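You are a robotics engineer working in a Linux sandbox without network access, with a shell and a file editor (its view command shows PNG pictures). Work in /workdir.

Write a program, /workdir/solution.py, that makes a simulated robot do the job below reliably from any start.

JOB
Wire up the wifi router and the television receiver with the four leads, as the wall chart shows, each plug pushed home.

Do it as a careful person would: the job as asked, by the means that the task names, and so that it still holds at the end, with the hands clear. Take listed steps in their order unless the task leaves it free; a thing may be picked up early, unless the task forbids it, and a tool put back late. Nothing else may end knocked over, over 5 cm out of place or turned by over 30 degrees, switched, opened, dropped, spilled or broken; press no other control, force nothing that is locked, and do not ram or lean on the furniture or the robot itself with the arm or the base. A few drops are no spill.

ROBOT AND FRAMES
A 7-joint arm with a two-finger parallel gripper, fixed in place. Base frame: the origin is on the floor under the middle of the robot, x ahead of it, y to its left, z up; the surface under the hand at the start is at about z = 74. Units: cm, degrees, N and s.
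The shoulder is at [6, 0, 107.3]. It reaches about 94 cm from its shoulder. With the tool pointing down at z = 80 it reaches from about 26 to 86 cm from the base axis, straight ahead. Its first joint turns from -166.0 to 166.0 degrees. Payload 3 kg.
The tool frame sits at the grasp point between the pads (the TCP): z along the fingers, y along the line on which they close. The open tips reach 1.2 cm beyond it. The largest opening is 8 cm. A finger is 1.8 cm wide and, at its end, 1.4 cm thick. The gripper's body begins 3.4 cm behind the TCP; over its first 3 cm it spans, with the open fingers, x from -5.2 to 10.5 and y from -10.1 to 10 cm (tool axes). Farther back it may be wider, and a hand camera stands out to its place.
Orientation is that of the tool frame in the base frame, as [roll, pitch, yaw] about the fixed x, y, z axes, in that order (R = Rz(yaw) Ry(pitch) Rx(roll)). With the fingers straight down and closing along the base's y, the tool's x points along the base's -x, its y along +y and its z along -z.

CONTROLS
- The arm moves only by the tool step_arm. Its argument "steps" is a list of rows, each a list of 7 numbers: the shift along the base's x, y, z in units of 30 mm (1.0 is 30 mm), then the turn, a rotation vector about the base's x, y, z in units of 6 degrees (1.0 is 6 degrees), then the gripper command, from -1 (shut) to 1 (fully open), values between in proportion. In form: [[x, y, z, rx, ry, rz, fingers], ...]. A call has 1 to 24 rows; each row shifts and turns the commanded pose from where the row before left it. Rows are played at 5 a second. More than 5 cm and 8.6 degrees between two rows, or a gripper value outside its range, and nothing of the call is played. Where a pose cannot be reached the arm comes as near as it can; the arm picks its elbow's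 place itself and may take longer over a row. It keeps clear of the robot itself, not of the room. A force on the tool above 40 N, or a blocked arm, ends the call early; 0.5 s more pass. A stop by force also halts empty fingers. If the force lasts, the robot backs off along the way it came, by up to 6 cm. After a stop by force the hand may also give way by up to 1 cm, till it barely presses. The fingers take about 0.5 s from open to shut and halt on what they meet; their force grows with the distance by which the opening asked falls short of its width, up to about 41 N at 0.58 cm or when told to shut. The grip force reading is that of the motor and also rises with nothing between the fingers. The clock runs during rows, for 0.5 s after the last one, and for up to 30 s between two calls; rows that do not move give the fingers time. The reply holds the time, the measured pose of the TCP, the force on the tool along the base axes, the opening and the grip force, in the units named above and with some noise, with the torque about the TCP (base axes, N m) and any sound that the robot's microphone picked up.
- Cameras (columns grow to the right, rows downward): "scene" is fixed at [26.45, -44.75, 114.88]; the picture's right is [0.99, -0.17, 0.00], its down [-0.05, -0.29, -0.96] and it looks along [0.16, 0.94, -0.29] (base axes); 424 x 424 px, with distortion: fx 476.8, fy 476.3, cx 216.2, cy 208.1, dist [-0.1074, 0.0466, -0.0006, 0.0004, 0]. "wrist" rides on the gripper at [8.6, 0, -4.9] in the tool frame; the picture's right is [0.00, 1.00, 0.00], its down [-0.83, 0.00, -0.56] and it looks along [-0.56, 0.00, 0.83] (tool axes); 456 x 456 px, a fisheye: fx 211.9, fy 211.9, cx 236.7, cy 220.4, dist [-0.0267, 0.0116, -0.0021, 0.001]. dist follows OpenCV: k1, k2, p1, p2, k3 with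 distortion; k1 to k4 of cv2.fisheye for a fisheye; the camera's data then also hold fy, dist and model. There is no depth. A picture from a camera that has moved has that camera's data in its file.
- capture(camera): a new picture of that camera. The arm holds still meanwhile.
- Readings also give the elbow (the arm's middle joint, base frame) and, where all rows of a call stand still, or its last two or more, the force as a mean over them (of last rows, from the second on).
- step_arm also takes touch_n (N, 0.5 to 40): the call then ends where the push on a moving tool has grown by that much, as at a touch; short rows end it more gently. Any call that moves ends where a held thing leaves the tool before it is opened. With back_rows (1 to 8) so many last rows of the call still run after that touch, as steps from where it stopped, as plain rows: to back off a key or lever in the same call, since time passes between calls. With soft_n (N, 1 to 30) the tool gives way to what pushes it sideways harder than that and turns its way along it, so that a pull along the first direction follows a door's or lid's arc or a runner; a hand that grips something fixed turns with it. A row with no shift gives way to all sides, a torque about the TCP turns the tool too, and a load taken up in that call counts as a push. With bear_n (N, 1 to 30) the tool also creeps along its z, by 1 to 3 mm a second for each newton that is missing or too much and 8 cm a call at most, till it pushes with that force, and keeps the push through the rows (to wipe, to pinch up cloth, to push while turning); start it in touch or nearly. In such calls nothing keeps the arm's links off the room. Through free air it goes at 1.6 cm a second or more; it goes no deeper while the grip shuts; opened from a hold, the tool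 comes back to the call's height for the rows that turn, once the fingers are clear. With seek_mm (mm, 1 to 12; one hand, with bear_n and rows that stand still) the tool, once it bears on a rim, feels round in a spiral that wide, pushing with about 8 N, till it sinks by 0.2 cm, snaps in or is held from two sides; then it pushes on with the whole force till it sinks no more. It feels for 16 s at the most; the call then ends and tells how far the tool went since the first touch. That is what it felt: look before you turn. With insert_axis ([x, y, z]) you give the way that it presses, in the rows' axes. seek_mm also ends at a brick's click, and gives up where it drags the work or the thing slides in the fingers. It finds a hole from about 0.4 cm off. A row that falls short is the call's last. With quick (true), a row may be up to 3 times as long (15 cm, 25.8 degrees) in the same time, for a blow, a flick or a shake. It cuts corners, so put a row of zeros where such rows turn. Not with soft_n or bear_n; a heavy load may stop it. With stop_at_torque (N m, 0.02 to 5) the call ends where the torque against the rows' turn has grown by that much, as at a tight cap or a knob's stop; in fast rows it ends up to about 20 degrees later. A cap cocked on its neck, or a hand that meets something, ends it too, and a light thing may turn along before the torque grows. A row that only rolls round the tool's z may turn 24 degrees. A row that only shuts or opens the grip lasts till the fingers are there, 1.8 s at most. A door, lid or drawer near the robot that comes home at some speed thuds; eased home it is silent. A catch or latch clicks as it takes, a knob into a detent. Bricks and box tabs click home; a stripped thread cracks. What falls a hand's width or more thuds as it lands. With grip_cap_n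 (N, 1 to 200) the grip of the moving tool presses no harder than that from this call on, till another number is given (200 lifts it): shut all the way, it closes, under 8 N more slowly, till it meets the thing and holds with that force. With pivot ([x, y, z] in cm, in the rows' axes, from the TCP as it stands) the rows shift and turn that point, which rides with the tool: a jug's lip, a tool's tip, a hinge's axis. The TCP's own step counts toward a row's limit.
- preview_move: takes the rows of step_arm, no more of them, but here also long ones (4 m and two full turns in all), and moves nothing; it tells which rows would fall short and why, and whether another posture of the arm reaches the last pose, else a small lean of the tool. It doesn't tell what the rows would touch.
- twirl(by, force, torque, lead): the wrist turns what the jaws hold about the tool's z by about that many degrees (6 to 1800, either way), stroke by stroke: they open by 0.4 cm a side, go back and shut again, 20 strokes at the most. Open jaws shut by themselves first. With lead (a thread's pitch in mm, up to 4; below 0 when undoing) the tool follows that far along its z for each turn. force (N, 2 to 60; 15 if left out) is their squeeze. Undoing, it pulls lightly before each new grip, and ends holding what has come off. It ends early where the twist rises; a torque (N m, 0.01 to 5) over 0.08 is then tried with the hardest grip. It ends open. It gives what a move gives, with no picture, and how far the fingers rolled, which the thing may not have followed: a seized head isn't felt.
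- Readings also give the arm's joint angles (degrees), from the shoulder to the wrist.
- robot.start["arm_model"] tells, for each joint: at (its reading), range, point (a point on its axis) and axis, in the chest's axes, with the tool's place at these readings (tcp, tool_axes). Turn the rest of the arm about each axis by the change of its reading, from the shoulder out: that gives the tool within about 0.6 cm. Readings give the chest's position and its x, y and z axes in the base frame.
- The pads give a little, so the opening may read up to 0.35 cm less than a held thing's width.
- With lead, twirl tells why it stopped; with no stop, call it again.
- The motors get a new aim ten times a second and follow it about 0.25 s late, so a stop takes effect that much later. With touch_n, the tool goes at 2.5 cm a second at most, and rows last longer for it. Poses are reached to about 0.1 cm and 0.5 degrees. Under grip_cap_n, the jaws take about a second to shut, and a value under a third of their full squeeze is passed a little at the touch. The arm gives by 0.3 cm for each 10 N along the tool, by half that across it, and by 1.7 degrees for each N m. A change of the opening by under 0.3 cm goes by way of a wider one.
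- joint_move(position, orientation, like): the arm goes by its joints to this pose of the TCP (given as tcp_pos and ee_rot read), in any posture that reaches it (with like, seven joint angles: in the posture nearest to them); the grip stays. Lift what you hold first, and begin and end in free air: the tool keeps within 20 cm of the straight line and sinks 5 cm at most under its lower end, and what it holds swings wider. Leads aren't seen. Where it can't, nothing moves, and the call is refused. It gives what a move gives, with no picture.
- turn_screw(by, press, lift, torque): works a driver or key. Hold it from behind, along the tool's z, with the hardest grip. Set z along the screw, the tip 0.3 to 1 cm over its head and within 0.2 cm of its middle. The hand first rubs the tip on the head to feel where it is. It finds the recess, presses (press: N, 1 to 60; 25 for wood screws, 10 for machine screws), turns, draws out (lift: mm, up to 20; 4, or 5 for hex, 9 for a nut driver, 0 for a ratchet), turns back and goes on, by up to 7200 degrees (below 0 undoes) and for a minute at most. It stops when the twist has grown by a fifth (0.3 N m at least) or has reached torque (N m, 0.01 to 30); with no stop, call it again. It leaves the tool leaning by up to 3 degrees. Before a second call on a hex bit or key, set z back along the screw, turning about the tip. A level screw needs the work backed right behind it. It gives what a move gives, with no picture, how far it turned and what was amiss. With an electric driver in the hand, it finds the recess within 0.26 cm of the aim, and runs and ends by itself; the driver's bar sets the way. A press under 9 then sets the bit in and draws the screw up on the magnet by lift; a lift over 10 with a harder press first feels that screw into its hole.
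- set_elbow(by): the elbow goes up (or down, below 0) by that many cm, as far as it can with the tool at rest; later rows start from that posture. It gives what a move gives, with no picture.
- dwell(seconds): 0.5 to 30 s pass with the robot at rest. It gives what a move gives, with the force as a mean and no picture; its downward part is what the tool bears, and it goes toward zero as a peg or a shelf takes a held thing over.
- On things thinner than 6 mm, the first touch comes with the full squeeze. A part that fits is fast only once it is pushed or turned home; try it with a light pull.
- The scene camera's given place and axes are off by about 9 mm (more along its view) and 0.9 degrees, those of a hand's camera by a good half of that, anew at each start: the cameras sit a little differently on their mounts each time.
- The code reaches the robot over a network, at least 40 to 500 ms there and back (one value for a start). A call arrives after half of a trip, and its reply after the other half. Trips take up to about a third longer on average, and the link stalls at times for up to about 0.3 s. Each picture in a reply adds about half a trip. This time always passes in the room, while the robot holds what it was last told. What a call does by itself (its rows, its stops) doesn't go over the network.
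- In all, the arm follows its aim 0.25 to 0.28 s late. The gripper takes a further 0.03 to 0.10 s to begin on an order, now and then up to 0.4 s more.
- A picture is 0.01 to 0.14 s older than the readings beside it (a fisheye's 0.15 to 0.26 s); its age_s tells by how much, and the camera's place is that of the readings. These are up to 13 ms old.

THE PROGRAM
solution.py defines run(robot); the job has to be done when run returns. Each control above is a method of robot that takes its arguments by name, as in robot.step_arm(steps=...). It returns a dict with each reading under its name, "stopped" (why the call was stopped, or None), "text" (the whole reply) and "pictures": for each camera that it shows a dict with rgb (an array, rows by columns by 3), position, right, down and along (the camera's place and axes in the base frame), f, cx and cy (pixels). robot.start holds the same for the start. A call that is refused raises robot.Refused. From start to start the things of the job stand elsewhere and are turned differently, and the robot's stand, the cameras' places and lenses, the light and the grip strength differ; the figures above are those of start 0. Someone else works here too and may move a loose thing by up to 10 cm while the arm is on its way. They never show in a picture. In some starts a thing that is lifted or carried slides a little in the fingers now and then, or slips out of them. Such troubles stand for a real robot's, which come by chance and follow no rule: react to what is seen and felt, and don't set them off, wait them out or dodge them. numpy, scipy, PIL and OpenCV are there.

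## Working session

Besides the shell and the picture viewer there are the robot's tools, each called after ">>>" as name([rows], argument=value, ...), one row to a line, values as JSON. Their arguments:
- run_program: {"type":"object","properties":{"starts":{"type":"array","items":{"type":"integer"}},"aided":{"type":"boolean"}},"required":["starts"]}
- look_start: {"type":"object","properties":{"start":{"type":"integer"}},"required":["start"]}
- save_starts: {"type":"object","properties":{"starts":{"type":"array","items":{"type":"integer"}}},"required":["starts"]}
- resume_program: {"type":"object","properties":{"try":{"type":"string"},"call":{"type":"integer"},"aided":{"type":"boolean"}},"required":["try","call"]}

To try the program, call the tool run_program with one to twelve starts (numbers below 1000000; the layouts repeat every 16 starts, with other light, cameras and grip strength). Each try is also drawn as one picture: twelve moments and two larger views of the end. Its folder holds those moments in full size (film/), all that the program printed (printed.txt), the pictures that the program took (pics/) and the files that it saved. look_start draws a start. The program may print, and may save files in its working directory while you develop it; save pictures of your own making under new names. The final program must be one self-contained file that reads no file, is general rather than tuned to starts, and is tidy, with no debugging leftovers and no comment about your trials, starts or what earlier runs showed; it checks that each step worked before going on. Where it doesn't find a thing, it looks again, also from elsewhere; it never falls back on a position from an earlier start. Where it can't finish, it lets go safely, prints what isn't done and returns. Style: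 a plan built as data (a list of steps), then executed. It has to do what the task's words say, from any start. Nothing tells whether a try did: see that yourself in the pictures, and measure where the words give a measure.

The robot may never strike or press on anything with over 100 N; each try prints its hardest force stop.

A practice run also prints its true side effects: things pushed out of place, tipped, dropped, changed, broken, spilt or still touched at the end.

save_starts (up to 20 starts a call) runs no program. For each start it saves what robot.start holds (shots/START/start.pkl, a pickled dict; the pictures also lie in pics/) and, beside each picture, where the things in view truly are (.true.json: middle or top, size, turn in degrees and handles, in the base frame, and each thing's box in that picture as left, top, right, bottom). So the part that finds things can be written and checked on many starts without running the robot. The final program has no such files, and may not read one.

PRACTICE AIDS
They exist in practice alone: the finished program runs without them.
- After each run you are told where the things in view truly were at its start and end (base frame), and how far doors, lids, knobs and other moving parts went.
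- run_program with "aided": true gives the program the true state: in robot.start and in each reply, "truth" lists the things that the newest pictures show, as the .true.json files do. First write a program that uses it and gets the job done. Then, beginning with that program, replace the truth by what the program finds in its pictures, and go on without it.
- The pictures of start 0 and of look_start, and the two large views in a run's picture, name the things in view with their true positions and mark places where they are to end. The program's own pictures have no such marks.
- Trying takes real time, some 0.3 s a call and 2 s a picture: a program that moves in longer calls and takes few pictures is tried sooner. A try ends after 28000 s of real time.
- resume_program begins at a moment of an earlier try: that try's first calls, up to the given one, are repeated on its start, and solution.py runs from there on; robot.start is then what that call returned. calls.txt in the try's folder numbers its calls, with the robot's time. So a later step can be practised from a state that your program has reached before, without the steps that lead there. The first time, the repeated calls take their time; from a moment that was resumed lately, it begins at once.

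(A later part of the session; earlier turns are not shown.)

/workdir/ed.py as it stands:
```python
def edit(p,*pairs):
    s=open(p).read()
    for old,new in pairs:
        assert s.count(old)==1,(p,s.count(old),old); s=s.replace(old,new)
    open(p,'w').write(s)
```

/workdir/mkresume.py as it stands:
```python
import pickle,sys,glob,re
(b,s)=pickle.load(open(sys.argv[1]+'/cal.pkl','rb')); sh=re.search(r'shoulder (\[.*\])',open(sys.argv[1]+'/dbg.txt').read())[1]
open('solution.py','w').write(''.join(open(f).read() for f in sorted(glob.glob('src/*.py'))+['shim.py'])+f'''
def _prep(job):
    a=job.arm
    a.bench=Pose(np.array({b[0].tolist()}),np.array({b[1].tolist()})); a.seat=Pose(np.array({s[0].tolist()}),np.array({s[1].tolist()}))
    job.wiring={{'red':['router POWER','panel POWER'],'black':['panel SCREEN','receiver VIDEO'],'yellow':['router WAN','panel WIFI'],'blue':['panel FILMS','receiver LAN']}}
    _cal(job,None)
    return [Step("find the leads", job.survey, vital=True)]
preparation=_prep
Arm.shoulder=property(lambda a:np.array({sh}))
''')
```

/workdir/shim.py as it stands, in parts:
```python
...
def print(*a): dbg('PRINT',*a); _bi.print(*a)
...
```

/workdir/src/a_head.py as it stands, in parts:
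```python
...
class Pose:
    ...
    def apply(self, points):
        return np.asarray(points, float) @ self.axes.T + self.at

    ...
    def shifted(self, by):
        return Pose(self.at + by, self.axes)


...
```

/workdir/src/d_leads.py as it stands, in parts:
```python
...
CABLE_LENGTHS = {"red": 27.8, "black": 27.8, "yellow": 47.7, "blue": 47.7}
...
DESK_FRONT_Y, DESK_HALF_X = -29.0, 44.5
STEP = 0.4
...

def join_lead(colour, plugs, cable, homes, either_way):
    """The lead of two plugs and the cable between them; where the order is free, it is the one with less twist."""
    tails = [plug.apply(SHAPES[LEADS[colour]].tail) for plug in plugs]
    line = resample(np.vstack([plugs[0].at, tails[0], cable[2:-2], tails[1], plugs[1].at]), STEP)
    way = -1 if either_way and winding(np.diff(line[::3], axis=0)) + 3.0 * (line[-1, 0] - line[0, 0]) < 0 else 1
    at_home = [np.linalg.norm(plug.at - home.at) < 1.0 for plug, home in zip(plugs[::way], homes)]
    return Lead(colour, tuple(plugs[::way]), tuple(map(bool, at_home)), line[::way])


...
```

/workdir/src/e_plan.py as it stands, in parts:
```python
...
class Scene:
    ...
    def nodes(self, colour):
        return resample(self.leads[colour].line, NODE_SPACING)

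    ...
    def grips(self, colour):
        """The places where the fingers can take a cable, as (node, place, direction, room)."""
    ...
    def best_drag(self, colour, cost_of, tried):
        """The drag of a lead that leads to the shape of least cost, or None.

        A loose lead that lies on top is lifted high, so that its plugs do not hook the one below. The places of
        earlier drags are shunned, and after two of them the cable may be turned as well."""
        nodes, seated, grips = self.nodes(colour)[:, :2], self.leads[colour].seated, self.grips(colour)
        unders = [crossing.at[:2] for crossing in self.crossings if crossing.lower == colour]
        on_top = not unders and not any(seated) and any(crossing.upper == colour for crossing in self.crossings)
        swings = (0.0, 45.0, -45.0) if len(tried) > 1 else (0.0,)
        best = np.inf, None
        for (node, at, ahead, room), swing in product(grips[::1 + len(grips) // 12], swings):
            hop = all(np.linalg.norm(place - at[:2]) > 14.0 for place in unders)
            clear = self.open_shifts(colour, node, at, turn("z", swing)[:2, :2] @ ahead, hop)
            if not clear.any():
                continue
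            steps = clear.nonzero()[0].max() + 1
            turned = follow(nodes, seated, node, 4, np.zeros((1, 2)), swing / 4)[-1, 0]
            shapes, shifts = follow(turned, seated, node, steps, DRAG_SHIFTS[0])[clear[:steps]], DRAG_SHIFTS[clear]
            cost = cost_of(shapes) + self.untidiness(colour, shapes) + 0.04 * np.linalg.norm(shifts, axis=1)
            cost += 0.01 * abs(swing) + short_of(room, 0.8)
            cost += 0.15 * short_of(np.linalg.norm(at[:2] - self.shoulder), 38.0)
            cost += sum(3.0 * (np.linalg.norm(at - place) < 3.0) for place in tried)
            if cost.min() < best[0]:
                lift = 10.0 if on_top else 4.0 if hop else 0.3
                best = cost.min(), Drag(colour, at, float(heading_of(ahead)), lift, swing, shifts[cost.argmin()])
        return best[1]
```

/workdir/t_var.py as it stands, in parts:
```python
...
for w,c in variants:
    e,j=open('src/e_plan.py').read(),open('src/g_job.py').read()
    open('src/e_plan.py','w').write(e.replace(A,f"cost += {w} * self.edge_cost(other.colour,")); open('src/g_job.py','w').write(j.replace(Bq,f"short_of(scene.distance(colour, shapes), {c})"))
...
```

```bash
cd /workdir; python mkresume.py runs/023_start235; sed -n 365,402p runs/023_start235/calls.txt | cut -c1-140
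```

```text
365 726.7 s step_arm
366 730.2 s step_arm
367 731.1 s step_arm
368 732.6 s step_arm
369 733.8 s step_arm
370 735.5 s step_arm
371 736.5 s step_arm
372 739.2 s step_arm
373 739.4 s capture
374 742.1 s step_arm
375 742.4 s capture
376 745.0 s step_arm
377 745.2 s capture
378 747.9 s step_arm
379 748.1 s capture
380 750.7 s step_arm
381 750.9 s capture
382 753.6 s step_arm
383 753.8 s capture
384 756.5 s step_arm
385 756.6 s capture
386 760.6 s step_arm
387 760.8 s capture
388 763.5 s step_arm
389 763.7 s capture
390 766.4 s step_arm
391 766.6 s capture
392 769.3 s step_arm
393 769.5 s capture
394 772.1 s step_arm
395 772.3 s capture
396 775.0 s step_arm
397 775.2 s capture
398 777.8 s step_arm
399 778.0 s capture
400 782.3 s step_arm
401 782.5 s capture
402 785.2 s step_arm
```

>>> resume_program(try="023_start235", call=372)

```text
start 235: the program ran to its end; ended at 3164 s after 1395 calls; force stops 0; side effects: none; picture: runs/025_start235/film.png
truly, at the start (base frame, cm): yellow lead middle [46.6, 20.7, 74.3]; yellow plug middle [46.3, 35.1, 74.7], turned -50.0 degrees; yellow plug middle [63.0, 15.1, 74.7], turned -50.0 degrees; blue lead middle [21.5, 39.8, 74.3]; blue plug middle [16.0, 56.7, 74.7], turned -29.0 degrees; blue plug middle [38.8, 44.1, 74.7], turned -29.0 degrees; red lead middle [19.2, 43.4, 74.3]; red plug middle [23.4, 52.6, 74.6], turned -57.0 degrees; red plug middle [29.4, 43.4, 74.6], turned -57.0 degrees; black lead middle [36.2, 20.9, 74.3]; black plug middle [41.2, 29.9, 74.6], turned -62.0 degrees; black plug middle [46.4, 20.2, 74.7], turned -62.0 degrees
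truly, at the end (base frame, cm): yellow lead middle [14.9, 54.0, 79.5]; yellow plug middle [22.9, 65.6, 77.6], turned -44.0 degrees; yellow plug middle [25.0, 49.9, 74.8], turned -157.0 degrees; blue lead middle [49.1, 22.4, 75.4]; blue plug middle [48.3, 40.2, 77.6], turned -45.0 degrees; blue plug middle [66.7, 21.8, 77.6], turned -45.0 degrees; red lead middle [27.7, 48.8, 75.8]; red plug middle [29.8, 58.5, 77.6], turned -46.0 degrees; red plug middle [37.6, 50.7, 77.6], turned -46.0 degrees; black lead middle [49.6, 26.6, 76.5]; black plug middle [51.7, 36.5, 77.6], turned -45.0 degrees; black plug middle [59.5, 28.7, 77.6], turned -45.0 degrees
yellow lead: missed the yellow cable; looking again
Could not connect the yellow lead (router WAN to panel WIFI): its plugs are not both home
yellow lead: the yellow plug is not squarely in the fingers; looking again
yellow lead: the yellow plug is not squarely in the fingers; looking again
Could not check the yellow lead (router WAN to panel WIFI): cannot make out the yellow lead
Could not check the blue lead (panel FILMS to receiver LAN): cannot make out the yellow lead
Not done: the red plug is not seen home in router POWER; the red plug is not seen home in panel POWER; the black plug is not seen home in panel SCREEN; the black plug is not seen home in receiver VIDEO; the yellow plug is not seen home in router WAN; the yellow plug is not seen home in panel WIFI; the blue plug is not seen home in panel FILMS; the blue plug is not seen home in receiver LAN
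```

```bash
cd /workdir; grep -v "LEAN" runs/025_start235/dbg.txt | cut -c1-230 | sed 's/red IN IN | bla IN IN | //' | head -110
```

```text
bench [45.7, 44.67, 74.02] shoulder [3.5, -59.7]
[42 801s] scene yel IN -27,-28,0.8/-176,0,0 | blu -33,-11,0.7/-56,-1,14 -15,-21,0.9/-43,3,9 ['yel>blu']
   hindered yellow 1 False move yellow still_awkward [0.5, 16.9, 3.4, -0.6, -10.8, 3.0]
[42 801s] drag ('yellow', [-35.5, -15.1, 4.3], 5, 4.0, 0.0, [8.5, 8.5])
   DRAG SHORT [-35.5, -15.0, 1.7]
[96 891s] scene yel IN -27,-28,0.8/179,0,0 | blu -33,-11,0.7/-59,-1,18 -15,-21,0.9/-43,3,9 ['yel>blu']
   hindered yellow 1 False move blue still_beside [0.6, 17.0, 3.5, -0.5, -5.9, 3.0]
[96 891s] drag ('blue', [-18.5, -24.0, 0.5], -41, 4.0, 0.0, [11.6, 3.1])
[149 984s] scene yel IN -17,-28,0.8/-145,0,0 | blu -33,-11,0.7/-33,-1,11 -4,-17,0.7/-42,0,-6 ['yel>blu']
   hindered yellow 1 False move yellow still_awkward [-1.3, 17.4, 0.4, -0.7, -6.7, 3.0]
[149 984s] drag ('yellow', [-21.9, -21.8, 0.8], 47, 4.0, 45.0, [3.0, 5.2])
[202 1078s] scene yel IN -17,-28,0.8/-152,0,0 | blu -33,-11,0.7/-33,-0,9 -4,-17,0.8/-42,-0,-5 ['yel>blu', 'yel>blu']
   hindered yellow 1 False move blue still_beside [-1.3, 17.0, 0.5, -0.6, -7.4, 3.0]
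[202 1078s] drag ('blue', [-9.2, -23.4, 0.3], -38, 0.3, 0.0, [2.1, 7.7])
[255 1168s] scene yel IN -17,-28,0.8/-153,0,0 | blu -33,-11,0.7/-18,-5,-4 -2,-10,0.8/-41,3,2 ['yel>blu', 'yel>blu']
   hindered yellow 1 False move yellow still_awkward [2.6, 16.9, 0.5, -0.6, -7.4, 3.0]
[255 1168s] drag ('yellow', [-23.4, -19.3, 1.6], 82, 4.0, 45.0, [-6.9, 4.0])
[308 1262s] scene yel IN -25,-28,0.8/180,0,0 | blu -33,-11,0.7/-21,-0,9 -2,-10,0.8/-41,3,2 ['yel>blu', 'yel>blu']
   hindered yellow 1 False move blue still_beside [0.3, 16.7, 2.9, -0.2, -6.0, 3.0]
[308 1262s] drag ('blue', [-29.4, -26.1, 0.6], 90, 0.3, 0.0, [2.0, 3.5])
[361 1355s] scene yel IN -25,-28,0.8/177,0,0 | blu -34,-8,0.7/-3,-5,-12 -3,-10,0.8/-22,2,-0 ['yel>blu', 'yel>blu', 'yel>blu']
   hindered yellow 1 False move yellow still_awkward [2.2, 16.6, 2.8, -0.2, -5.7, 3.0]
[361 1355s] drag ('yellow', [-27.7, -19.0, 2.6], 89, 4.0, -45.0, [-10.4, 6.0])
[415 1451s] scene yel IN -35,-29,0.8/152,0,0 | blu -34,-8,0.8/-1,1,11 -3,-10,0.8/-22,2,-1 ['blu>yel', 'yel>blu', 'blu>yel']
   hindered yellow 1 False move yellow still_awkward [3.6, 17.2, 6.1, -0.8, -3.5, 3.0]
[415 1451s] drag ('yellow', [-36.5, -18.5, 4.3], 76, 0.3, -45.0, [-1.6, 5.8])
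     posture 440 [90.0, -2.0, -42.0, 152.0, -6.0, 20.0, 10.0] [55.0, -2.0, -5.0, 152.0, -3.0, 20.0, 7.0] None
[472 1549s] scene yel IN -35,-29,0.8/149,0,0 | blu -34,-8,0.8/-1,-0,10 -3,-10,0.8/-22,2,-1 ['blu>yel', 'yel>blu', 'yel>blu']
   hindered yellow 1 False move yellow still_awkward [3.5, 17.4, 6.2, -0.9, -3.2, 3.0]
[472 1549s] drag ('yellow', [-38.8, -12.5, 4.2], -10, 0.3, 0.0, [1.6, 5.8])
[526 1639s] scene yel IN -35,-28,0.8/170,0,0 | blu -34,-8,0.9/0,4,9 -3,-10,0.8/-22,2,-1 []
   hindered yellow 1 False move yellow still_awkward [3.6, 16.8, 6.5, -0.6, -5.1, 3.0]
[526 1639s] drag ('yellow', [-34.6, -24.0, 0.7], -11, 4.0, -45.0, [1.0, 1.7])
[580 1732s] scene yel IN -36,-28,0.9/164,0,0 | blu -34,-8,0.9/-0,5,9 -3,-10,0.8/-22,2,-1 ['yel>blu', 'yel>blu']
   hindered yellow 1 False move yellow still_awkward [3.6, 16.8, 6.5, -0.7, -4.5, 3.0]
[580 1732s] drag ('yellow', [-34.3, -24.2, 0.8], -17, 4.0, -45.0, [1.0, 1.7])
[634 1826s] scene yel IN -35,-28,0.9/166,0,0 | blu -34,-8,0.9/0,4,10 -3,-10,0.8/-22,2,-1 ['yel>blu', 'yel>blu']
   hindered yellow 1 False move yellow still_awkward [3.6, 16.6, 6.4, -0.5, -4.7, 3.0]
[634 1826s] drag ('yellow', [-38.7, -10.0, 4.4], -5, 4.0, 0.0, [9.7, 2.6])
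[688 1920s] scene yel IN -35,-28,1.4/165,0,0 | blu -34,-8,0.8/-1,-2,-15 -3,-10,0.8/-22,2,-1 ['yel>blu']
   hindered yellow 1 False move yellow still_awkward [3.6, 16.7, 6.3, -0.7, -4.6, 3.0]
[688 1920s] drag ('yellow', [-34.2, -24.1, 1.3], 0, 4.0, -45.0, [-1.0, 3.9])
[742 2013s] scene yel IN -36,-28,1.0/164,0,0 | blu -34,-8,0.8/1,-2,5 -3,-10,0.8/-22,1,-1 ['yel>blu']
   hindered yellow 1 False move yellow still_awkward [3.6, 16.5, 6.8, -0.5, -4.6, 3.0]
[742 2013s] drag ('yellow', [-33.0, -14.5, 2.3], 7, 4.0, -45.0, [3.5, 2.0])
PRINT yellow lead: missed the yellow cable; looking again
[793 2097s] scene yel IN -32,-28,1.2/174,0,0 | blu -34,-8,0.8/2,-1,9 -3,-10,0.8/-21,2,-1 ['yel>blu']
   hindered yellow 1 False move yellow still_awkward [2.6, 16.2, 5.5, 0.0, -5.5, 3.0]
[793 2097s] drag ('yellow', [-31.2, -15.5, 2.8], -24, 4.0, -45.0, [2.8, 2.8])
[846 2190s] scene yel IN -31,-28,1.1/177,0,0 | blu -34,-8,0.8/0,-3,-16 -3,-10,0.8/-22,2,-1 ['yel>blu']
   hindered yellow 1 False move yellow still_awkward [2.1, 16.4, 4.9, 0.0, -5.7, 3.0]
[846 2190s] drag ('yellow', [-30.8, -16.8, 1.9], -3, 4.0, -45.0, [0.5, 1.9])
[899 2281s] scene yel IN -31,-28,1.1/177,0,0 | blu -34,-8,0.7/-0,-2,-15 -3,-10,0.8/-22,2,-2 ['yel>blu']
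   hindered yellow 1 False move yellow still_awkward [2.2, 16.3, 5.1, 0.0, -5.7, 3.0]
PRINT Could not connect the yellow lead (router WAN to panel WIFI): its plugs are not both home
   hindered blue 1 False move yellow still_on_top [3.3, 5.6, 6.2, 16.9, 5.8, 3.0]
[899 2281s] drag ('yellow', [-30.8, -15.6, 3.0], -13, 4.0, 0.0, [5.0, 8.7])
[952 2373s] scene yel IN -29,-28,0.8/-177,0,0 | blu -34,-8,0.8/2,-2,11 -3,-10,0.8/-22,2,-0 ['yel>blu', 'yel>blu']
   hindered blue 1 False move yellow still_on_top [3.3, 5.6, 6.2, 16.9, 5.8, 3.0]
[952 2373s] drag ('yellow', [-29.9, -18.5, 1.2], 24, 4.0, 0.0, [-9.9, 9.9])
[991 2445s] scene yel IN -12,-25,1.1/159,-3,-5 | blu -34,-8,0.7/2,-1,14 -3,-10,0.8/-19,2,10 ['yel>red', 'yel>red', 'yel>blu']
   hindered blue 1 False move yellow still_on_top [3.6, 5.7, 6.3, 17.0, 6.1, 3.0]
[991 2445s] drag ('yellow', [-9.9, -15.5, 1.7], 29, 4.0, -45.0, [-4.2, 4.2])
[1044 2538s] scene yel IN -14,-20,0.6/137,-4,1 | blu -34,-8,0.8/2,-1,10 -3,-10,0.8/-19,2,-1 ['yel>red', 'yel>red']
[1050 2550s] plug blue 1 [-2.6, -10.2] -19.0 err None
[1061 2592s] push receiver LAN True True 1.53 [0.03, 0.16, 0.04]
[1093 2638s] scene yel IN -1,-18,1.0/-139,-5,13 | blu -8,-17,0.8/70,2,0 IN ['yel>red', 'yel>red']
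[1099 2651s] plug blue 0 [-8.2, -16.7] 69.0 err None
[1109 2681s] push panel FILMS True True 1.52 [0.05, 0.2, 0.01]
[1141 2728s] scene yel IN -1,-18,1.1/-139,-7,18 | blu IN IN ['yel>red', 'yel>red']
PRESS router WAN 0.1750000000000006 0.32500000000000073
[1147 2753s] push router WAN True False 1.48 [0.03, 0.14, 0.02]
[1179 2799s] scene yel IN -1,-18,1.1/-139,-7,18 | blu IN IN ['yel>red', 'yel>red']
   hindered yellow 1 False move yellow still_awkward [3.5, 7.1, 2.8, 10.1, -3.4, 3.0]
[1179 2799s] drag ('yellow', [-7.5, -10.7, 3.0], 56, 4.0, 0.0, [-1.4, -1.4])
[1218 2866s] scene yel IN -16,-6,1.0/15,-1,18 | blu IN IN ['yel>red']
[1224 2876s] plug yellow 1 [-16.3, -5.5] 15.0 err None
PRINT yellow lead: the yellow plug is not squarely in the fingers; looking again
[1246 2910s] scene yel IN -16,-6,0.9/15,-2,18 | blu IN IN ['yel>red']
[1252 2922s] plug yellow 1 [-16.3, -5.5] 15.0 err None
PRINT yellow lead: the yellow plug is not squarely in the fingers; looking again
[1274 2956s] scene yel IN -16,-6,0.9/15,-2,19 | blu IN IN ['yel>red']
   hindered yellow 1 True move yellow still_awkward [0.2, 1.2, 10.2, 21.6, 6.5, 3.0]
[1274 2956s] drag ('yellow', [-17.1, -17.6, 2.7], -62, 4.0, 0.0, [1.0, -3.9])
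[1299 3003s] scene yel IN -14,-10,0.9/-3,-1,5 | blu IN IN ['yel>red']
   hindered yellow 1 False move yellow still_awkward [-0.2, 6.6, 7.4, 16.7, 7.7, 3.0]
[1299 3003s] drag ('yellow', [-22.3, -19.5, 4.0], 37, 4.0, 0.0, [-4.0, -6.9])
PRINT Could not check the yellow lead (router WAN to panel WIFI): cannot make out the yellow lead
PRINT Could not check the blue lead (panel FILMS to receiver LAN): cannot make out the yellow lead
PRINT Not done: the red plug is not seen home in router POWER; the red plug is not seen home in panel POWER; the black plug is not seen home in panel SCREEN; the black plug is not seen home in receiver VIDEO; the yellow plug is no
```

View /workdir/runs/025_start235/film.png

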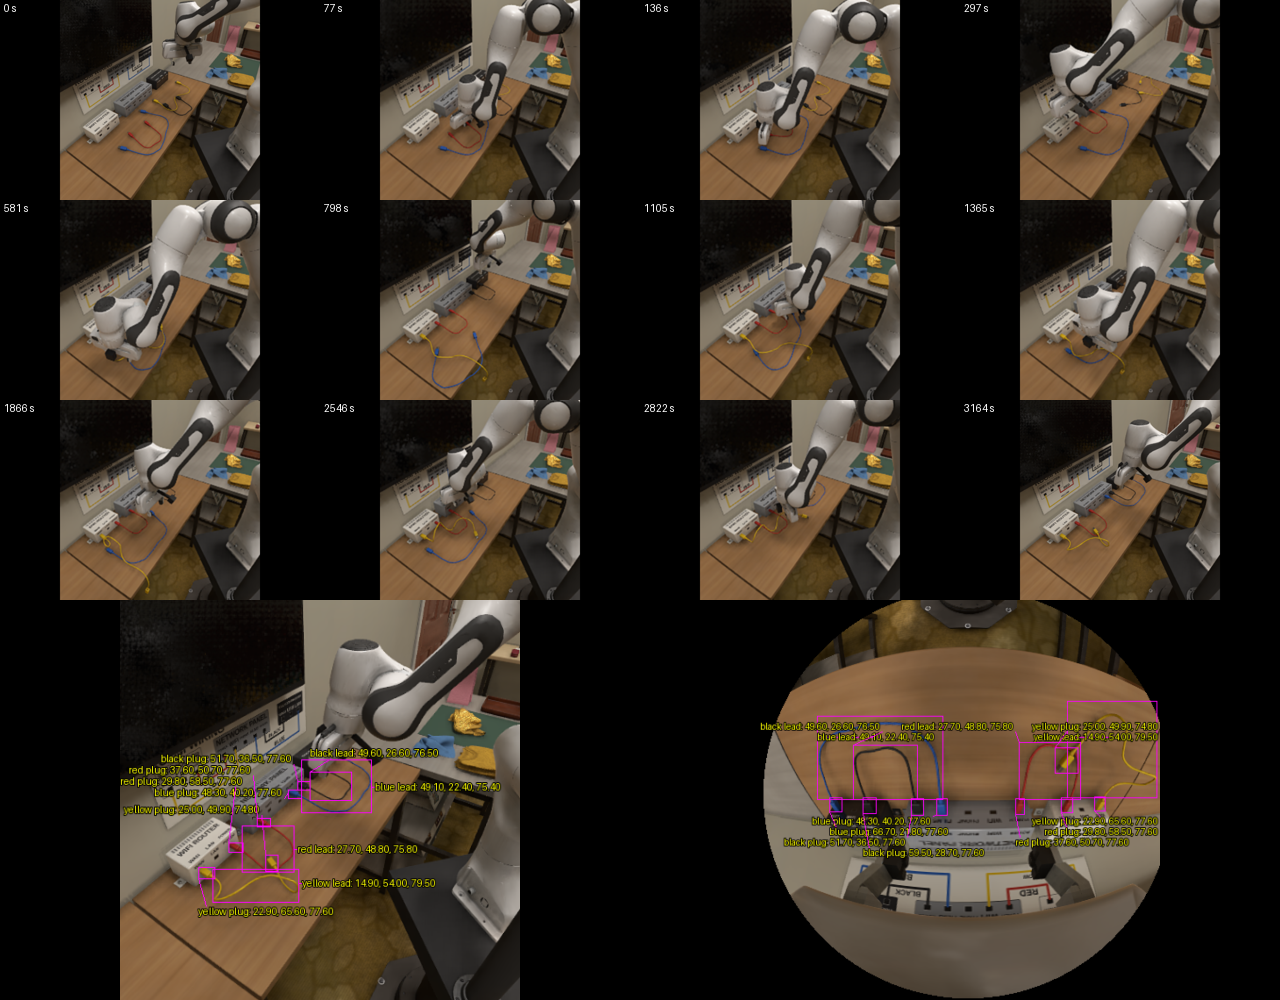

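```bash
cd /workdir; cat t_story.py; cat t_next.py; ls runs/025_start235/film; python - <<'E'
from PIL import Image
import glob
f=sorted(glob.glob('runs/025_start235/film/*'))
ims=[Image.open(x).convert('RGB') for x in f[5:11]]
print([i.size for i in ims])
w,h=ims[0].size
M=Image.new('RGB',(w*3,h*2))
for k,i in enumerate(ims): M.paste(i,((k%3)*w,(k//3)*h))
M.save('v/a.png')
E
```

```text
from t_plan import *
# t_story.py run first last : the scenes of a run, with the drag that followed each
run=sys.argv[1]; S=pickle.load(open(run+'/scenes.pkl','rb')); ims=[]
for n,s in S:
    if isinstance(s,dict):
        im=canvas(str(n)); ims.append(im)
        for c,(line,plugs,seated) in s.items(): drawlead(im,c,line,[Pose(*p) for p in plugs])
    else: cv2.arrowedLine(im,px(s[1]),px(s[1][:2]+s[2]),(0,160,0),2,tipLength=.15)
cv2.imwrite('v/a.png',mont(ims[int(sys.argv[2]):int(sys.argv[3])],2))
from t_plan import *
# t_next.py run:call:colour ... : perceive the survey that ended at that call and draw the next move
ims=[]; cache={}
for arg in sys.argv[1:]:
    run,n,colour=arg.split(':'); run='runs/'+run
    if run not in cache: cache={run:runviews(g,run)}
    V,B=cache[run]; ks=[k for k in V if k<=int(n)][-7:]; sights=[Sight.of(*V[k][:2]) for k in ks]; vol=carve(sights)
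    leads={c:find_lead(sights,vol[c],c,W[c],0.25) or find_lead(sights,vol[c],c,W[c],0.55) for c in LEADS}; X=[c for p in combinations(leads.values(),2) for c in find_crossings(sights,*p)]
    job=Job.__new__(Job); job.wiring=W; job.scene=sc=Scene(leads,X,{},W,B.inverse().apply([6,0,0])[:2]); job.dragged_at=[]
    im=canvas(arg); ims.append(im); e=job.next_end(colour)
    for c,l in leads.items(): drawlead(im,c,l.line,l.plugs)
    print(arg,[x.upper[:3]+'>'+x.lower[:3] for x in X],'end',e,'free',sc.is_free(colour,e),sc.plug_margins(colour,e,sc.nodes(colour)[None,:,:2],sc.things(colour))[:,0].round(1),'lean',extra_lean_for(resting_pose(leads[colour].plugs[e],leads[colour].shape)))
    for h in job.hindrances(colour,e,False):
        d=sc.best_drag(*h,job.dragged_at); print('    ',h[0],h[1].__name__,d and (d.at.round(1),d.lift,d.swing,d.shift.round(1)))
        if d:
            cv2.arrowedLine(im,px(d.at),px(d.at[:2]+d.shift),(0,160,0),2,tipLength=.15)
            nodes=sc.nodes(d.colour)[:,:2]; m=np.linalg.norm((nodes[1:]+nodes[:-1])/2-d.at[:2],axis=1).argmin(); k=int(round(np.linalg.norm(d.shift)/2)); st=leads[d.colour].seated
            drawline(im,follow(follow(nodes,st,m,4,np.zeros((1,2)),d.swing/4)[-1,0],st,m,k,d.shift[None]/k)[-1,0],d.colour,1); break
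cv2.imwrite('v/a.png',mont(ims,2))
00_0s.png
01_77s.png
02_136s.png
03_297s.png
04_581s.png
05_798s.png
06_1105s.png
07_1365s.png
08_1866s.png
09_2546s.png
10_2822s.png
11_3164s.png
[(640, 400), (640, 400), (640, 400), (640, 400), (640, 400), (640, 400)]
```

View /workdir/v/a.png

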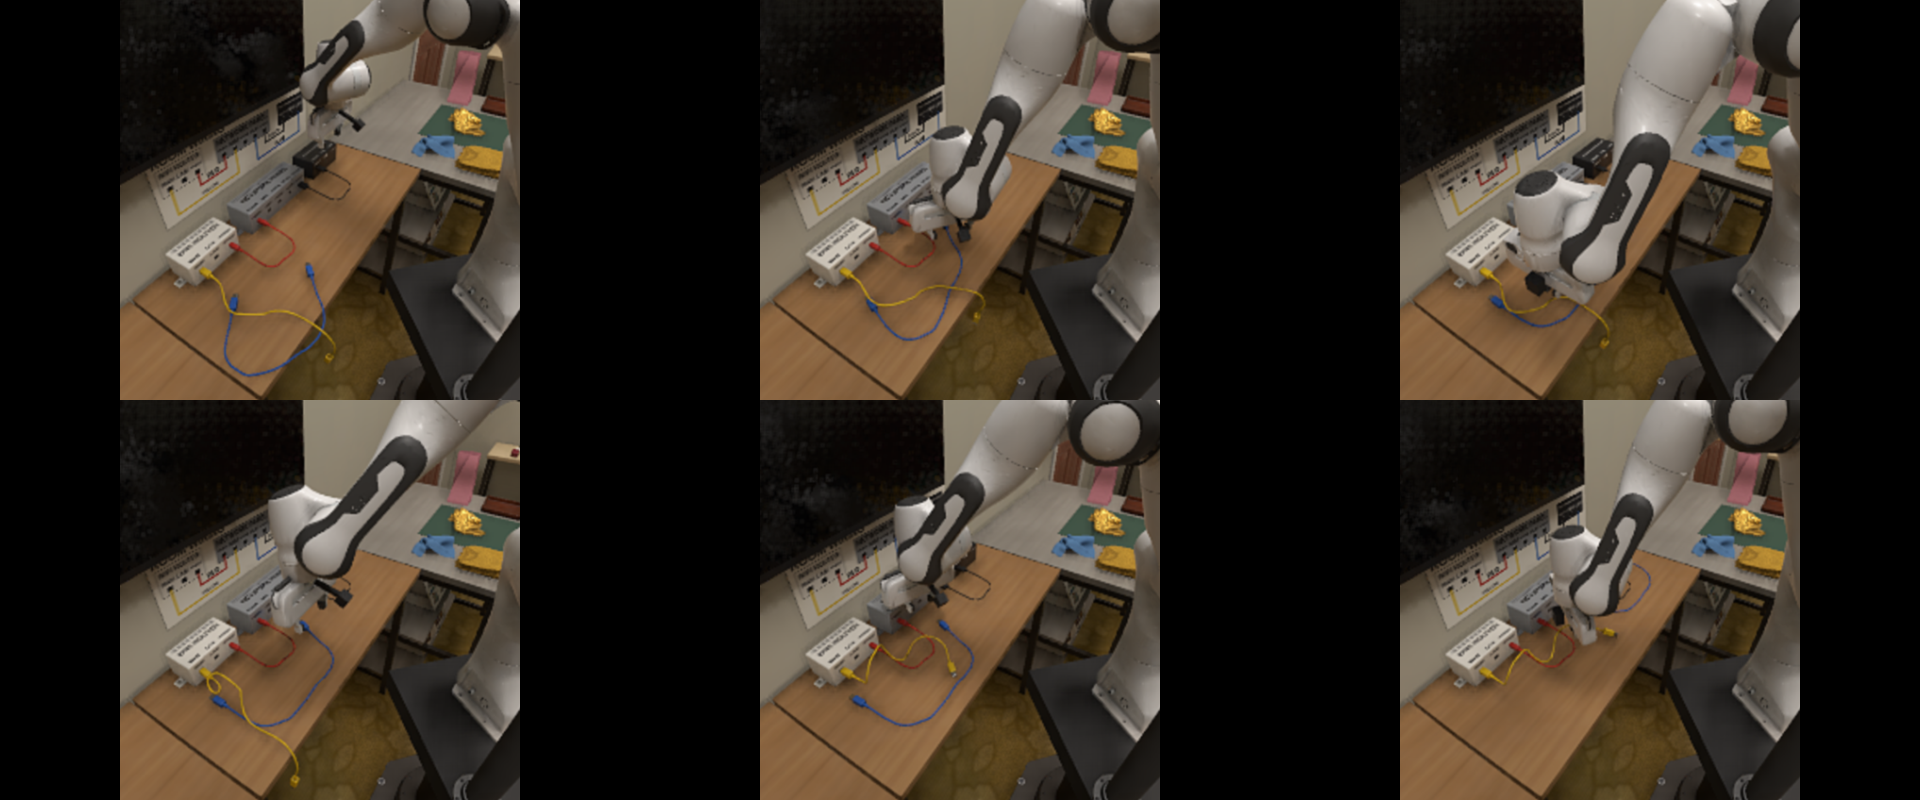

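```bash
cd /workdir; cp -r src old/src_025; python - <<'E'
from ed import edit
edit('src/d_leads.py',('''def join_lead(colour, plugs, cable, homes, either_way):
    """The lead of two plugs and the cable between them; where the order is free, it is the one with less twist."""
    tails =''','''def join_lead(colour, plugs, cable, homes, either_way):
    """The lead of two plugs and the cable between them; where the order is free, it is the one with less twist.

    Where cable is missing, an end that points over the desk's front edge is taken to reach that much further."""
    missing = CABLE_LENGTHS[colour] - len(cable) * STEP
    overhangs = [missing > 4.0 and plug.apply((0, 2, 0))[1] < DESK_FRONT_Y for plug in plugs]
    plugs = [plug.shifted(missing * overhang * plug.axes[:, 1]) for plug, overhang in zip(plugs, overhangs)]
    tails ='''))
edit('src/e_plan.py',('''        A loose lead that lies on top is lifted high, so that its plugs do not hook the one below. The places of
        earlier drags are shunned, and after two of them the cable may be turned as well."""''',
'''        A lead is lifted high where its plugs might hook the one below or the desk's edge. The places of earlier
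        drags are shunned, and after two of them the cable may be turned as well."""'''),
('''        swings = (0.0, 45.0, -45.0)''','''        hangs = nodes[[0, -1], 1].min() < DESK_FRONT_Y - 2.0
        swings = (0.0, 45.0, -45.0)'''),
('''lift = 10.0 if on_top else 4.0 if hop else 0.3''','''lift = 0.3 if not hop else 10.0 if on_top or hangs else 4.0'''))
E
cat t_plan.py | head -40; python t_next.py 025_start235:42:yellow 025_start235:149:yellow 025_start235:308:yellow 025_start235:526:yellow
```

```text
from dev import *
import time
g=loadsrc(); globals().update(g)
W={'red':['router POWER','panel POWER'],'black':['panel SCREEN','receiver VIDEO'],'yellow':['router WAN','panel WIFI'],'blue':['panel FILMS','receiver LAN']}
COL={'red':(0,0,220),'black':(0,0,0),'yellow':(0,190,220),'blue':(220,80,0)}
K=6
def px(p): return tuple(np.round([(p[0]+48)*K,(3-p[1])*K]).astype(int).tolist())
def canvas(title):
    im=np.full((38*K,96*K,3),255,np.uint8); cv2.rectangle(im,px((-44.5,0)),px((44.5,-29)),(190,190,190),1)
    for n,(x,_) in SOCKETS.items(): cv2.circle(im,px((x,0)),2,(120,120,120),-1)
    cv2.putText(im,title,(3,14),0,.5,(0,120,0),1); return im
def drawline(im,line,c,w=2): cv2.polylines(im,[np.array([px(p) for p in line])],False,COL[c],w,cv2.LINE_AA)
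def drawlead(im,c,line,plugs):
    drawline(im,line,c); sh=SHAPES[LEADS[c]]
    for p in plugs: cv2.fillPoly(im,[np.array([px(q) for q in p.apply([[-sh.width/2,-1.5,0],[sh.width/2,-1.5,0],[sh.width/2,1.5,0],[0,2.6,0],[-sh.width/2,1.5,0]])])],COL[c])
if __name__=='__main__':
  ims=[]
  for s in map(int,sys.argv[1:]):
    V=loadviews(g,f'runs/008_start{s}')[-7:]; t=time.time(); B=Pose(*pickle.load(open(f'runs/008_start{s}/views.pkl','rb'))['bench'])
    S=[Sight.of(v,gap) for v,gap,T in V]; vol=carve(S)
    leads={c:find_lead(S,vol[c],c,W[c]) for c in LEADS}
    if not all(leads.values()): print(s,leads); continue
    X=[c for p in combinations(leads.values(),2) for c in find_crossings(S,*p)]
    job=Job.__new__(Job); job.wiring=W; job.scene=sc=Scene(leads,X,{},W,B.inverse().apply([6,0,0])[:2]); t1=time.time()
    print(s,round(t1-t,1),[(x.upper[:3],x.lower[:3]) for x in X],[c[:3] for c in job.order()],[[int(sc.is_free(c,e)) for e in (0,1)] for c in LEADS])
    im=canvas(str(s)); ims.append(im)
    for c,l in leads.items(): drawlead(im,c,l.line,l.plugs)
    for c in ('red','black'):
        e=job.next_end(c); h=job.hindrance(c,e,False)
        if h:
            t=time.time(); d=sc.best_drag(*h); print('    ',c,e,sc.plug_margins(c,e,sc.nodes(c)[None,:,:2],sc.things(c))[:,0].round(1),d and (d.colour,d.at.round(1),round(d.heading),d.lift,d.shift.round(1)),round(time.time()-t,1))
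            if d:
                cv2.arrowedLine(im,px(d.at),px(d.at[:2]+d.shift),(0,160,0),2,tipLength=.15)
                nodes=sc.nodes(d.colour)[:,:2]; n=np.linalg.norm((nodes[1:]+nodes[:-1])/2-d.at[:2],axis=1).argmin(); k=int(round(np.linalg.norm(d.shift)/2))
                drawline(im,follow(nodes,leads[d.colour].seated,np.array([n]),[d.shift[None]/k]*k)[-1,0],d.colour,1)
  cv2.imwrite('v/a.png',mont(ims,2))
025_start235:42:yellow ['yel>blu', 'yel>blu'] end 1 free False [  3.8  36.6  -2.9 -20.3 -13.1   3. ] lean 0.0
     yellow still_awkward (array([-26.9, -29. ,   0.5]), 10.0, 0.0, array([-6.2, 23.2]))
025_start235:149:yellow ['yel>blu'] end 1 free False [  3.8  31.   -7.8 -14.3  -6.7   3. ] lean 0.0
     yellow still_awkward (array([-19.7, -24.7,   0.5]), 10.0, 0.0, array([-17.,  17.]))
025_start235:308:yellow ['yel>blu', 'yel>blu'] end 1 free False [  3.6  33.2  -2.4 -16.7  -6.    3. ] lean 0.0
     yellow still_awkward (array([-24.7, -27.6,   0.5]), 10.0, 0.0, array([-5.7, 21.3]))
025_start235:526:yellow [] end 1 free False [  3.8  31.8   3.8 -15.7  -5.1   3. ] lean 0.0
     yellow still_awkward (array([-35. , -26.4,   0.8]), 10.0, 0.0, array([ 5.2, 19.3]))
```

View /workdir/v/a.png

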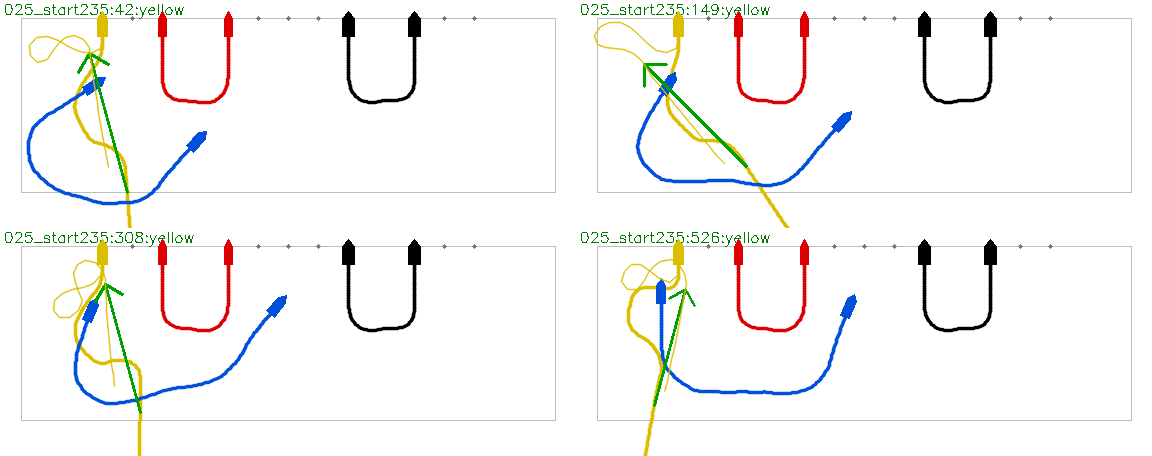

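```bash
cd /workdir; python - <<'E'
from ed import edit
edit('src/e_plan.py',('''        swings = (0.0, 45.0, -45.0) if len(tried) > 1 else (0.0,)
''','''        widest = 90 if hangs else 45 if len(tried) > 1 else 0
'''),
('''product(grips[::1 + len(grips) // 12], swings)''','''product(grips[::1 + len(grips) // 12], range(-widest, widest + 1, 45))'''),
('''drags are shunned, and after two of them the cable may be turned as well."""''','''drags are shunned; after two of them, or where a plug hangs off the desk, the cable may be turned as well."""'''))
E
awk 'length>120{print FILENAME": "FNR}' src/*.py; time python t_next.py 025_start235:42:yellow 025_start235:149:yellow 025_start235:308:yellow 025_start235:526:yellow
```

```text
025_start235:42:yellow ['yel>blu', 'yel>blu'] end 1 free False [  3.8  36.6  -2.9 -20.3 -13.1   3. ] lean 0.0
     yellow still_awkward (array([-26.9, -29. ,   0.5]), 10.0, 90, array([-15.6,  15.6]))
025_start235:149:yellow ['yel>blu'] end 1 free False [  3.8  31.   -7.8 -14.3  -6.7   3. ] lean 0.0
     yellow still_awkward (array([-19.7, -24.7,   0.5]), 10.0, 90, array([-9.9,  9.9]))
025_start235:308:yellow ['yel>blu', 'yel>blu'] end 1 free False [  3.6  33.2  -2.4 -16.7  -6.    3. ] lean 0.0
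     yellow still_awkward (array([-24.7, -27.6,   0.5]), 10.0, 90, array([ 0., 14.]))
025_start235:526:yellow [] end 1 free False [  3.8  31.8   3.8 -15.7  -5.1   3. ] lean 0.0
     yellow still_awkward (array([-35.4, -28.2,   0.8]), 10.0, -45, array([ 4.7, 17.4]))
real	0m38.764s
user	0m43.269s
sys	0m1.994s
```

View /workdir/v/a.png

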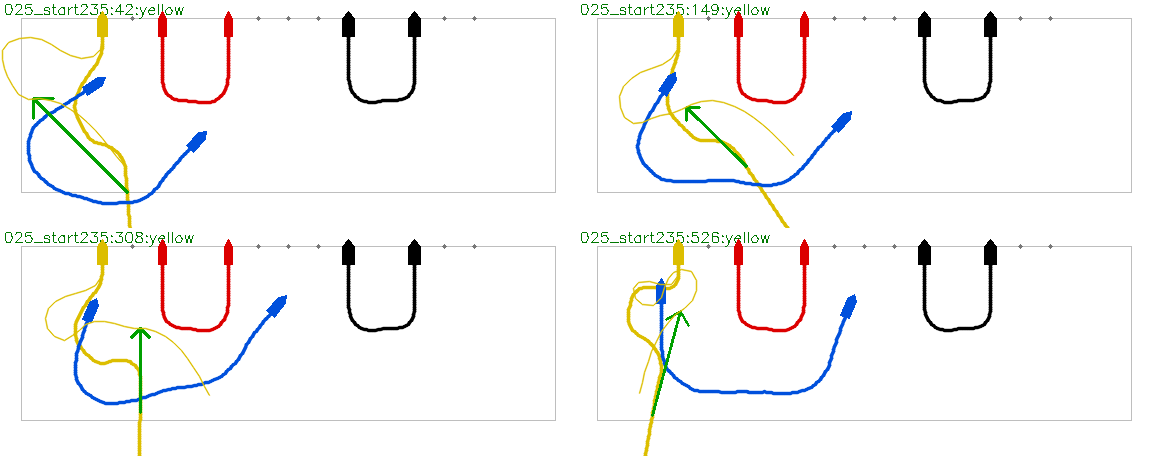

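```bash
cd /workdir; python mkresume.py runs/023_start235
```

```text
(no output)
```

>>> resume_program(try="023_start235", call=372)

```text
start 235: the program ran to its end; ended at 802 s after 42 calls; force stops 0; side effects: none; picture: runs/026_start235/film.png
truly, at the start (base frame, cm): yellow lead middle [46.6, 20.7, 74.3]; yellow plug middle [46.3, 35.1, 74.7], turned -50.0 degrees; yellow plug middle [63.0, 15.1, 74.7], turned -50.0 degrees; blue lead middle [21.5, 39.8, 74.3]; blue plug middle [16.0, 56.7, 74.7], turned -29.0 degrees; blue plug middle [38.8, 44.1, 74.7], turned -29.0 degrees; red lead middle [19.2, 43.4, 74.3]; red plug middle [23.4, 52.6, 74.6], turned -57.0 degrees; red plug middle [29.4, 43.4, 74.6], turned -57.0 degrees; black lead middle [36.2, 20.9, 74.3]; black plug middle [41.2, 29.9, 74.6], turned -62.0 degrees; black plug middle [46.4, 20.2, 74.7], turned -62.0 degrees
truly, at the end (base frame, cm): yellow lead middle [8.8, 50.0, 74.1]; yellow plug middle [22.9, 65.7, 77.6], turned -45.0 degrees; yellow plug middle [5.0, 39.8, 58.6], turned -142.0 degrees; blue lead middle [4.9, 50.8, 74.1]; blue plug middle [14.7, 59.7, 74.7], turned -103.0 degrees; blue plug middle [20.3, 41.0, 74.8], turned -88.0 degrees; red lead middle [27.6, 48.5, 76.7]; red plug middle [29.8, 58.5, 77.6], turned -45.0 degrees; red plug middle [37.6, 50.7, 77.6], turned -45.0 degrees; black lead middle [49.6, 26.6, 76.5]; black plug middle [51.7, 36.5, 77.6], turned -45.0 degrees; black plug middle [59.5, 28.7, 77.6], turned -45.0 degrees; blue face cloth middle [70.1, -18.6, 75.5], its own corners [[64.1, -11.0, 74.3], [71.9, -12.9, 74.1], [79.4, -23.2, 74.3], [60.9, -23.7, 74.1]], 31% lying open; folded yellow t-shirt middle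 [54.8, -30.3, 75.0], turned -46.0 degrees; folded yellow t-shirt middle [54.8, -30.9, 77.0], turned -44.0 degrees
Could not find the leads: cannot make out the yellow lead
Not done: no lead is connected
```

```bash
cd /workdir; cat t_lost.py; python t_lost.py runs/026_start235 yellow 0 2>&1 | tail -30
```

```text
from t_plan import *
# t_lost.py run colour after_call [n sights] : the volume of a lead in the survey after that call, with each guess
run,colour,after=sys.argv[1],sys.argv[2],int(sys.argv[3]); n=int(sys.argv[4]) if len(sys.argv)>4 else 7
V,B=runviews(g,run); ks=[k for s in surveys(V) for k in s if k>after][:n]; print(ks)
sights=[Sight.of(*V[k][:2]) for k in ks]; vol=carve(sights)[colour]; shape=SHAPES[LEADS[colour]]
W={'red':['router POWER','panel POWER'],'black':['panel SCREEN','receiver VIDEO'],'yellow':['router WAN','panel WIFI'],'blue':['panel FILMS','receiver LAN']}
homes=[seated_pose(colour,s) for s in W[colour]]; seated=[is_seated(vol,h,shape) for h in homes]; taken=[h for h,t in zip(homes,seated) if t]
Z=3; base=cv2.resize((vol.max(0).T[::-1]*255).clip(0,255).astype(np.uint8),None,fx=Z,fy=Z); im=np.dstack([base]*3)
P=lambda p:(int(map_cells(p)[0]*Z),int((len(MAP_Y)-map_cells(p)[1])*Z))
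for sp in spot_plugs(vol,shape)[:5]:
    p,ov=fit_plug(nearest_sights(sights,sp.at,3),colour,sp,(1,1,.5,8,8,20)); print('spot',sp.at.round(1),ang(g,sp),p.at.round(1),ang(g,p),np.round(ov,2))
for i,loose in enumerate(loose_plugs(sights,vol,colour,taken)):
    plugs=[h if t else loose.pop() for h,t in zip(homes,seated)]; cable,shown=cable_between(vol,colour,plugs)
    print(i,[(p.at.round(1).tolist(),ang(g,p)[0]) for p in plugs],round(shown,2),round(len(cable)*STEP/CABLE_LENGTHS[colour],2))
    col=[(0,0,255),(0,255,0),(255,0,0),(0,255,255),(255,0,255)][i%5]
    cv2.polylines(im,[np.array([P(p) for p in cable])+i],False,col,1)
    for p in plugs: cv2.arrowedLine(im,P(p.apply(shape.tail)),P(p.apply(shape.tip)),col,1)
c=[p for p in np.argwhere(vol.max(0)>.7)]; x=MAP_X[int(np.median([p[0] for p in c]))]
near=nearest_sights(sights,np.array([x,-18,0.5]),3); pics=np.hstack([cv2.resize(bgr(s.view.rgb,1.4),(480,480)) for s in near])
cv2.imwrite('v/a.png',np.vstack([im,pics]))
[22, 24, 26, 28, 30, 32, 34]
spot [-31.  -2.   3.] [-180.    0.    0.] [-31.   -1.8   3.5] [-179.8    1.2   -4.9] [0.78 0.76 0.7 ]
0 [([-31.0, -1.5, 3.6], np.float64(-0.0)), ([-27.0, -28.1, 0.8], np.float64(-179.1))] 1.0 0.58
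```

```bash
cd /workdir; python t_lost.py runs/026_start235 yellow 28 2>&1 | tail -30
```

```text
[30, 32, 34, 36, 38, 40, 42]
spot [-31.   -1.8   3. ] [-170.    0.    0.] [-30.9  -1.9   3.8] [-177.     4.4   -0.4] [0.78 0.75 0.72]
spot [-31.6  -6.4   2.2] [170.   0.   0.] [-31.7  -6.5   2.6] [162.6 -19.1 -14.5] [0.38 0.24 0.15]
spot [-34.4 -10.4   2.2] [140.   0.   0.] [-34.4 -10.5   2.3] [143.9  -2.8 -18.7] [0.37 0.32 0.2 ]
0 [([-31.0, -1.5, 3.6], np.float64(-0.0)), ([-25.4, -28.3, 2.0], np.float64(-22.9))] 1.0 0.7
```

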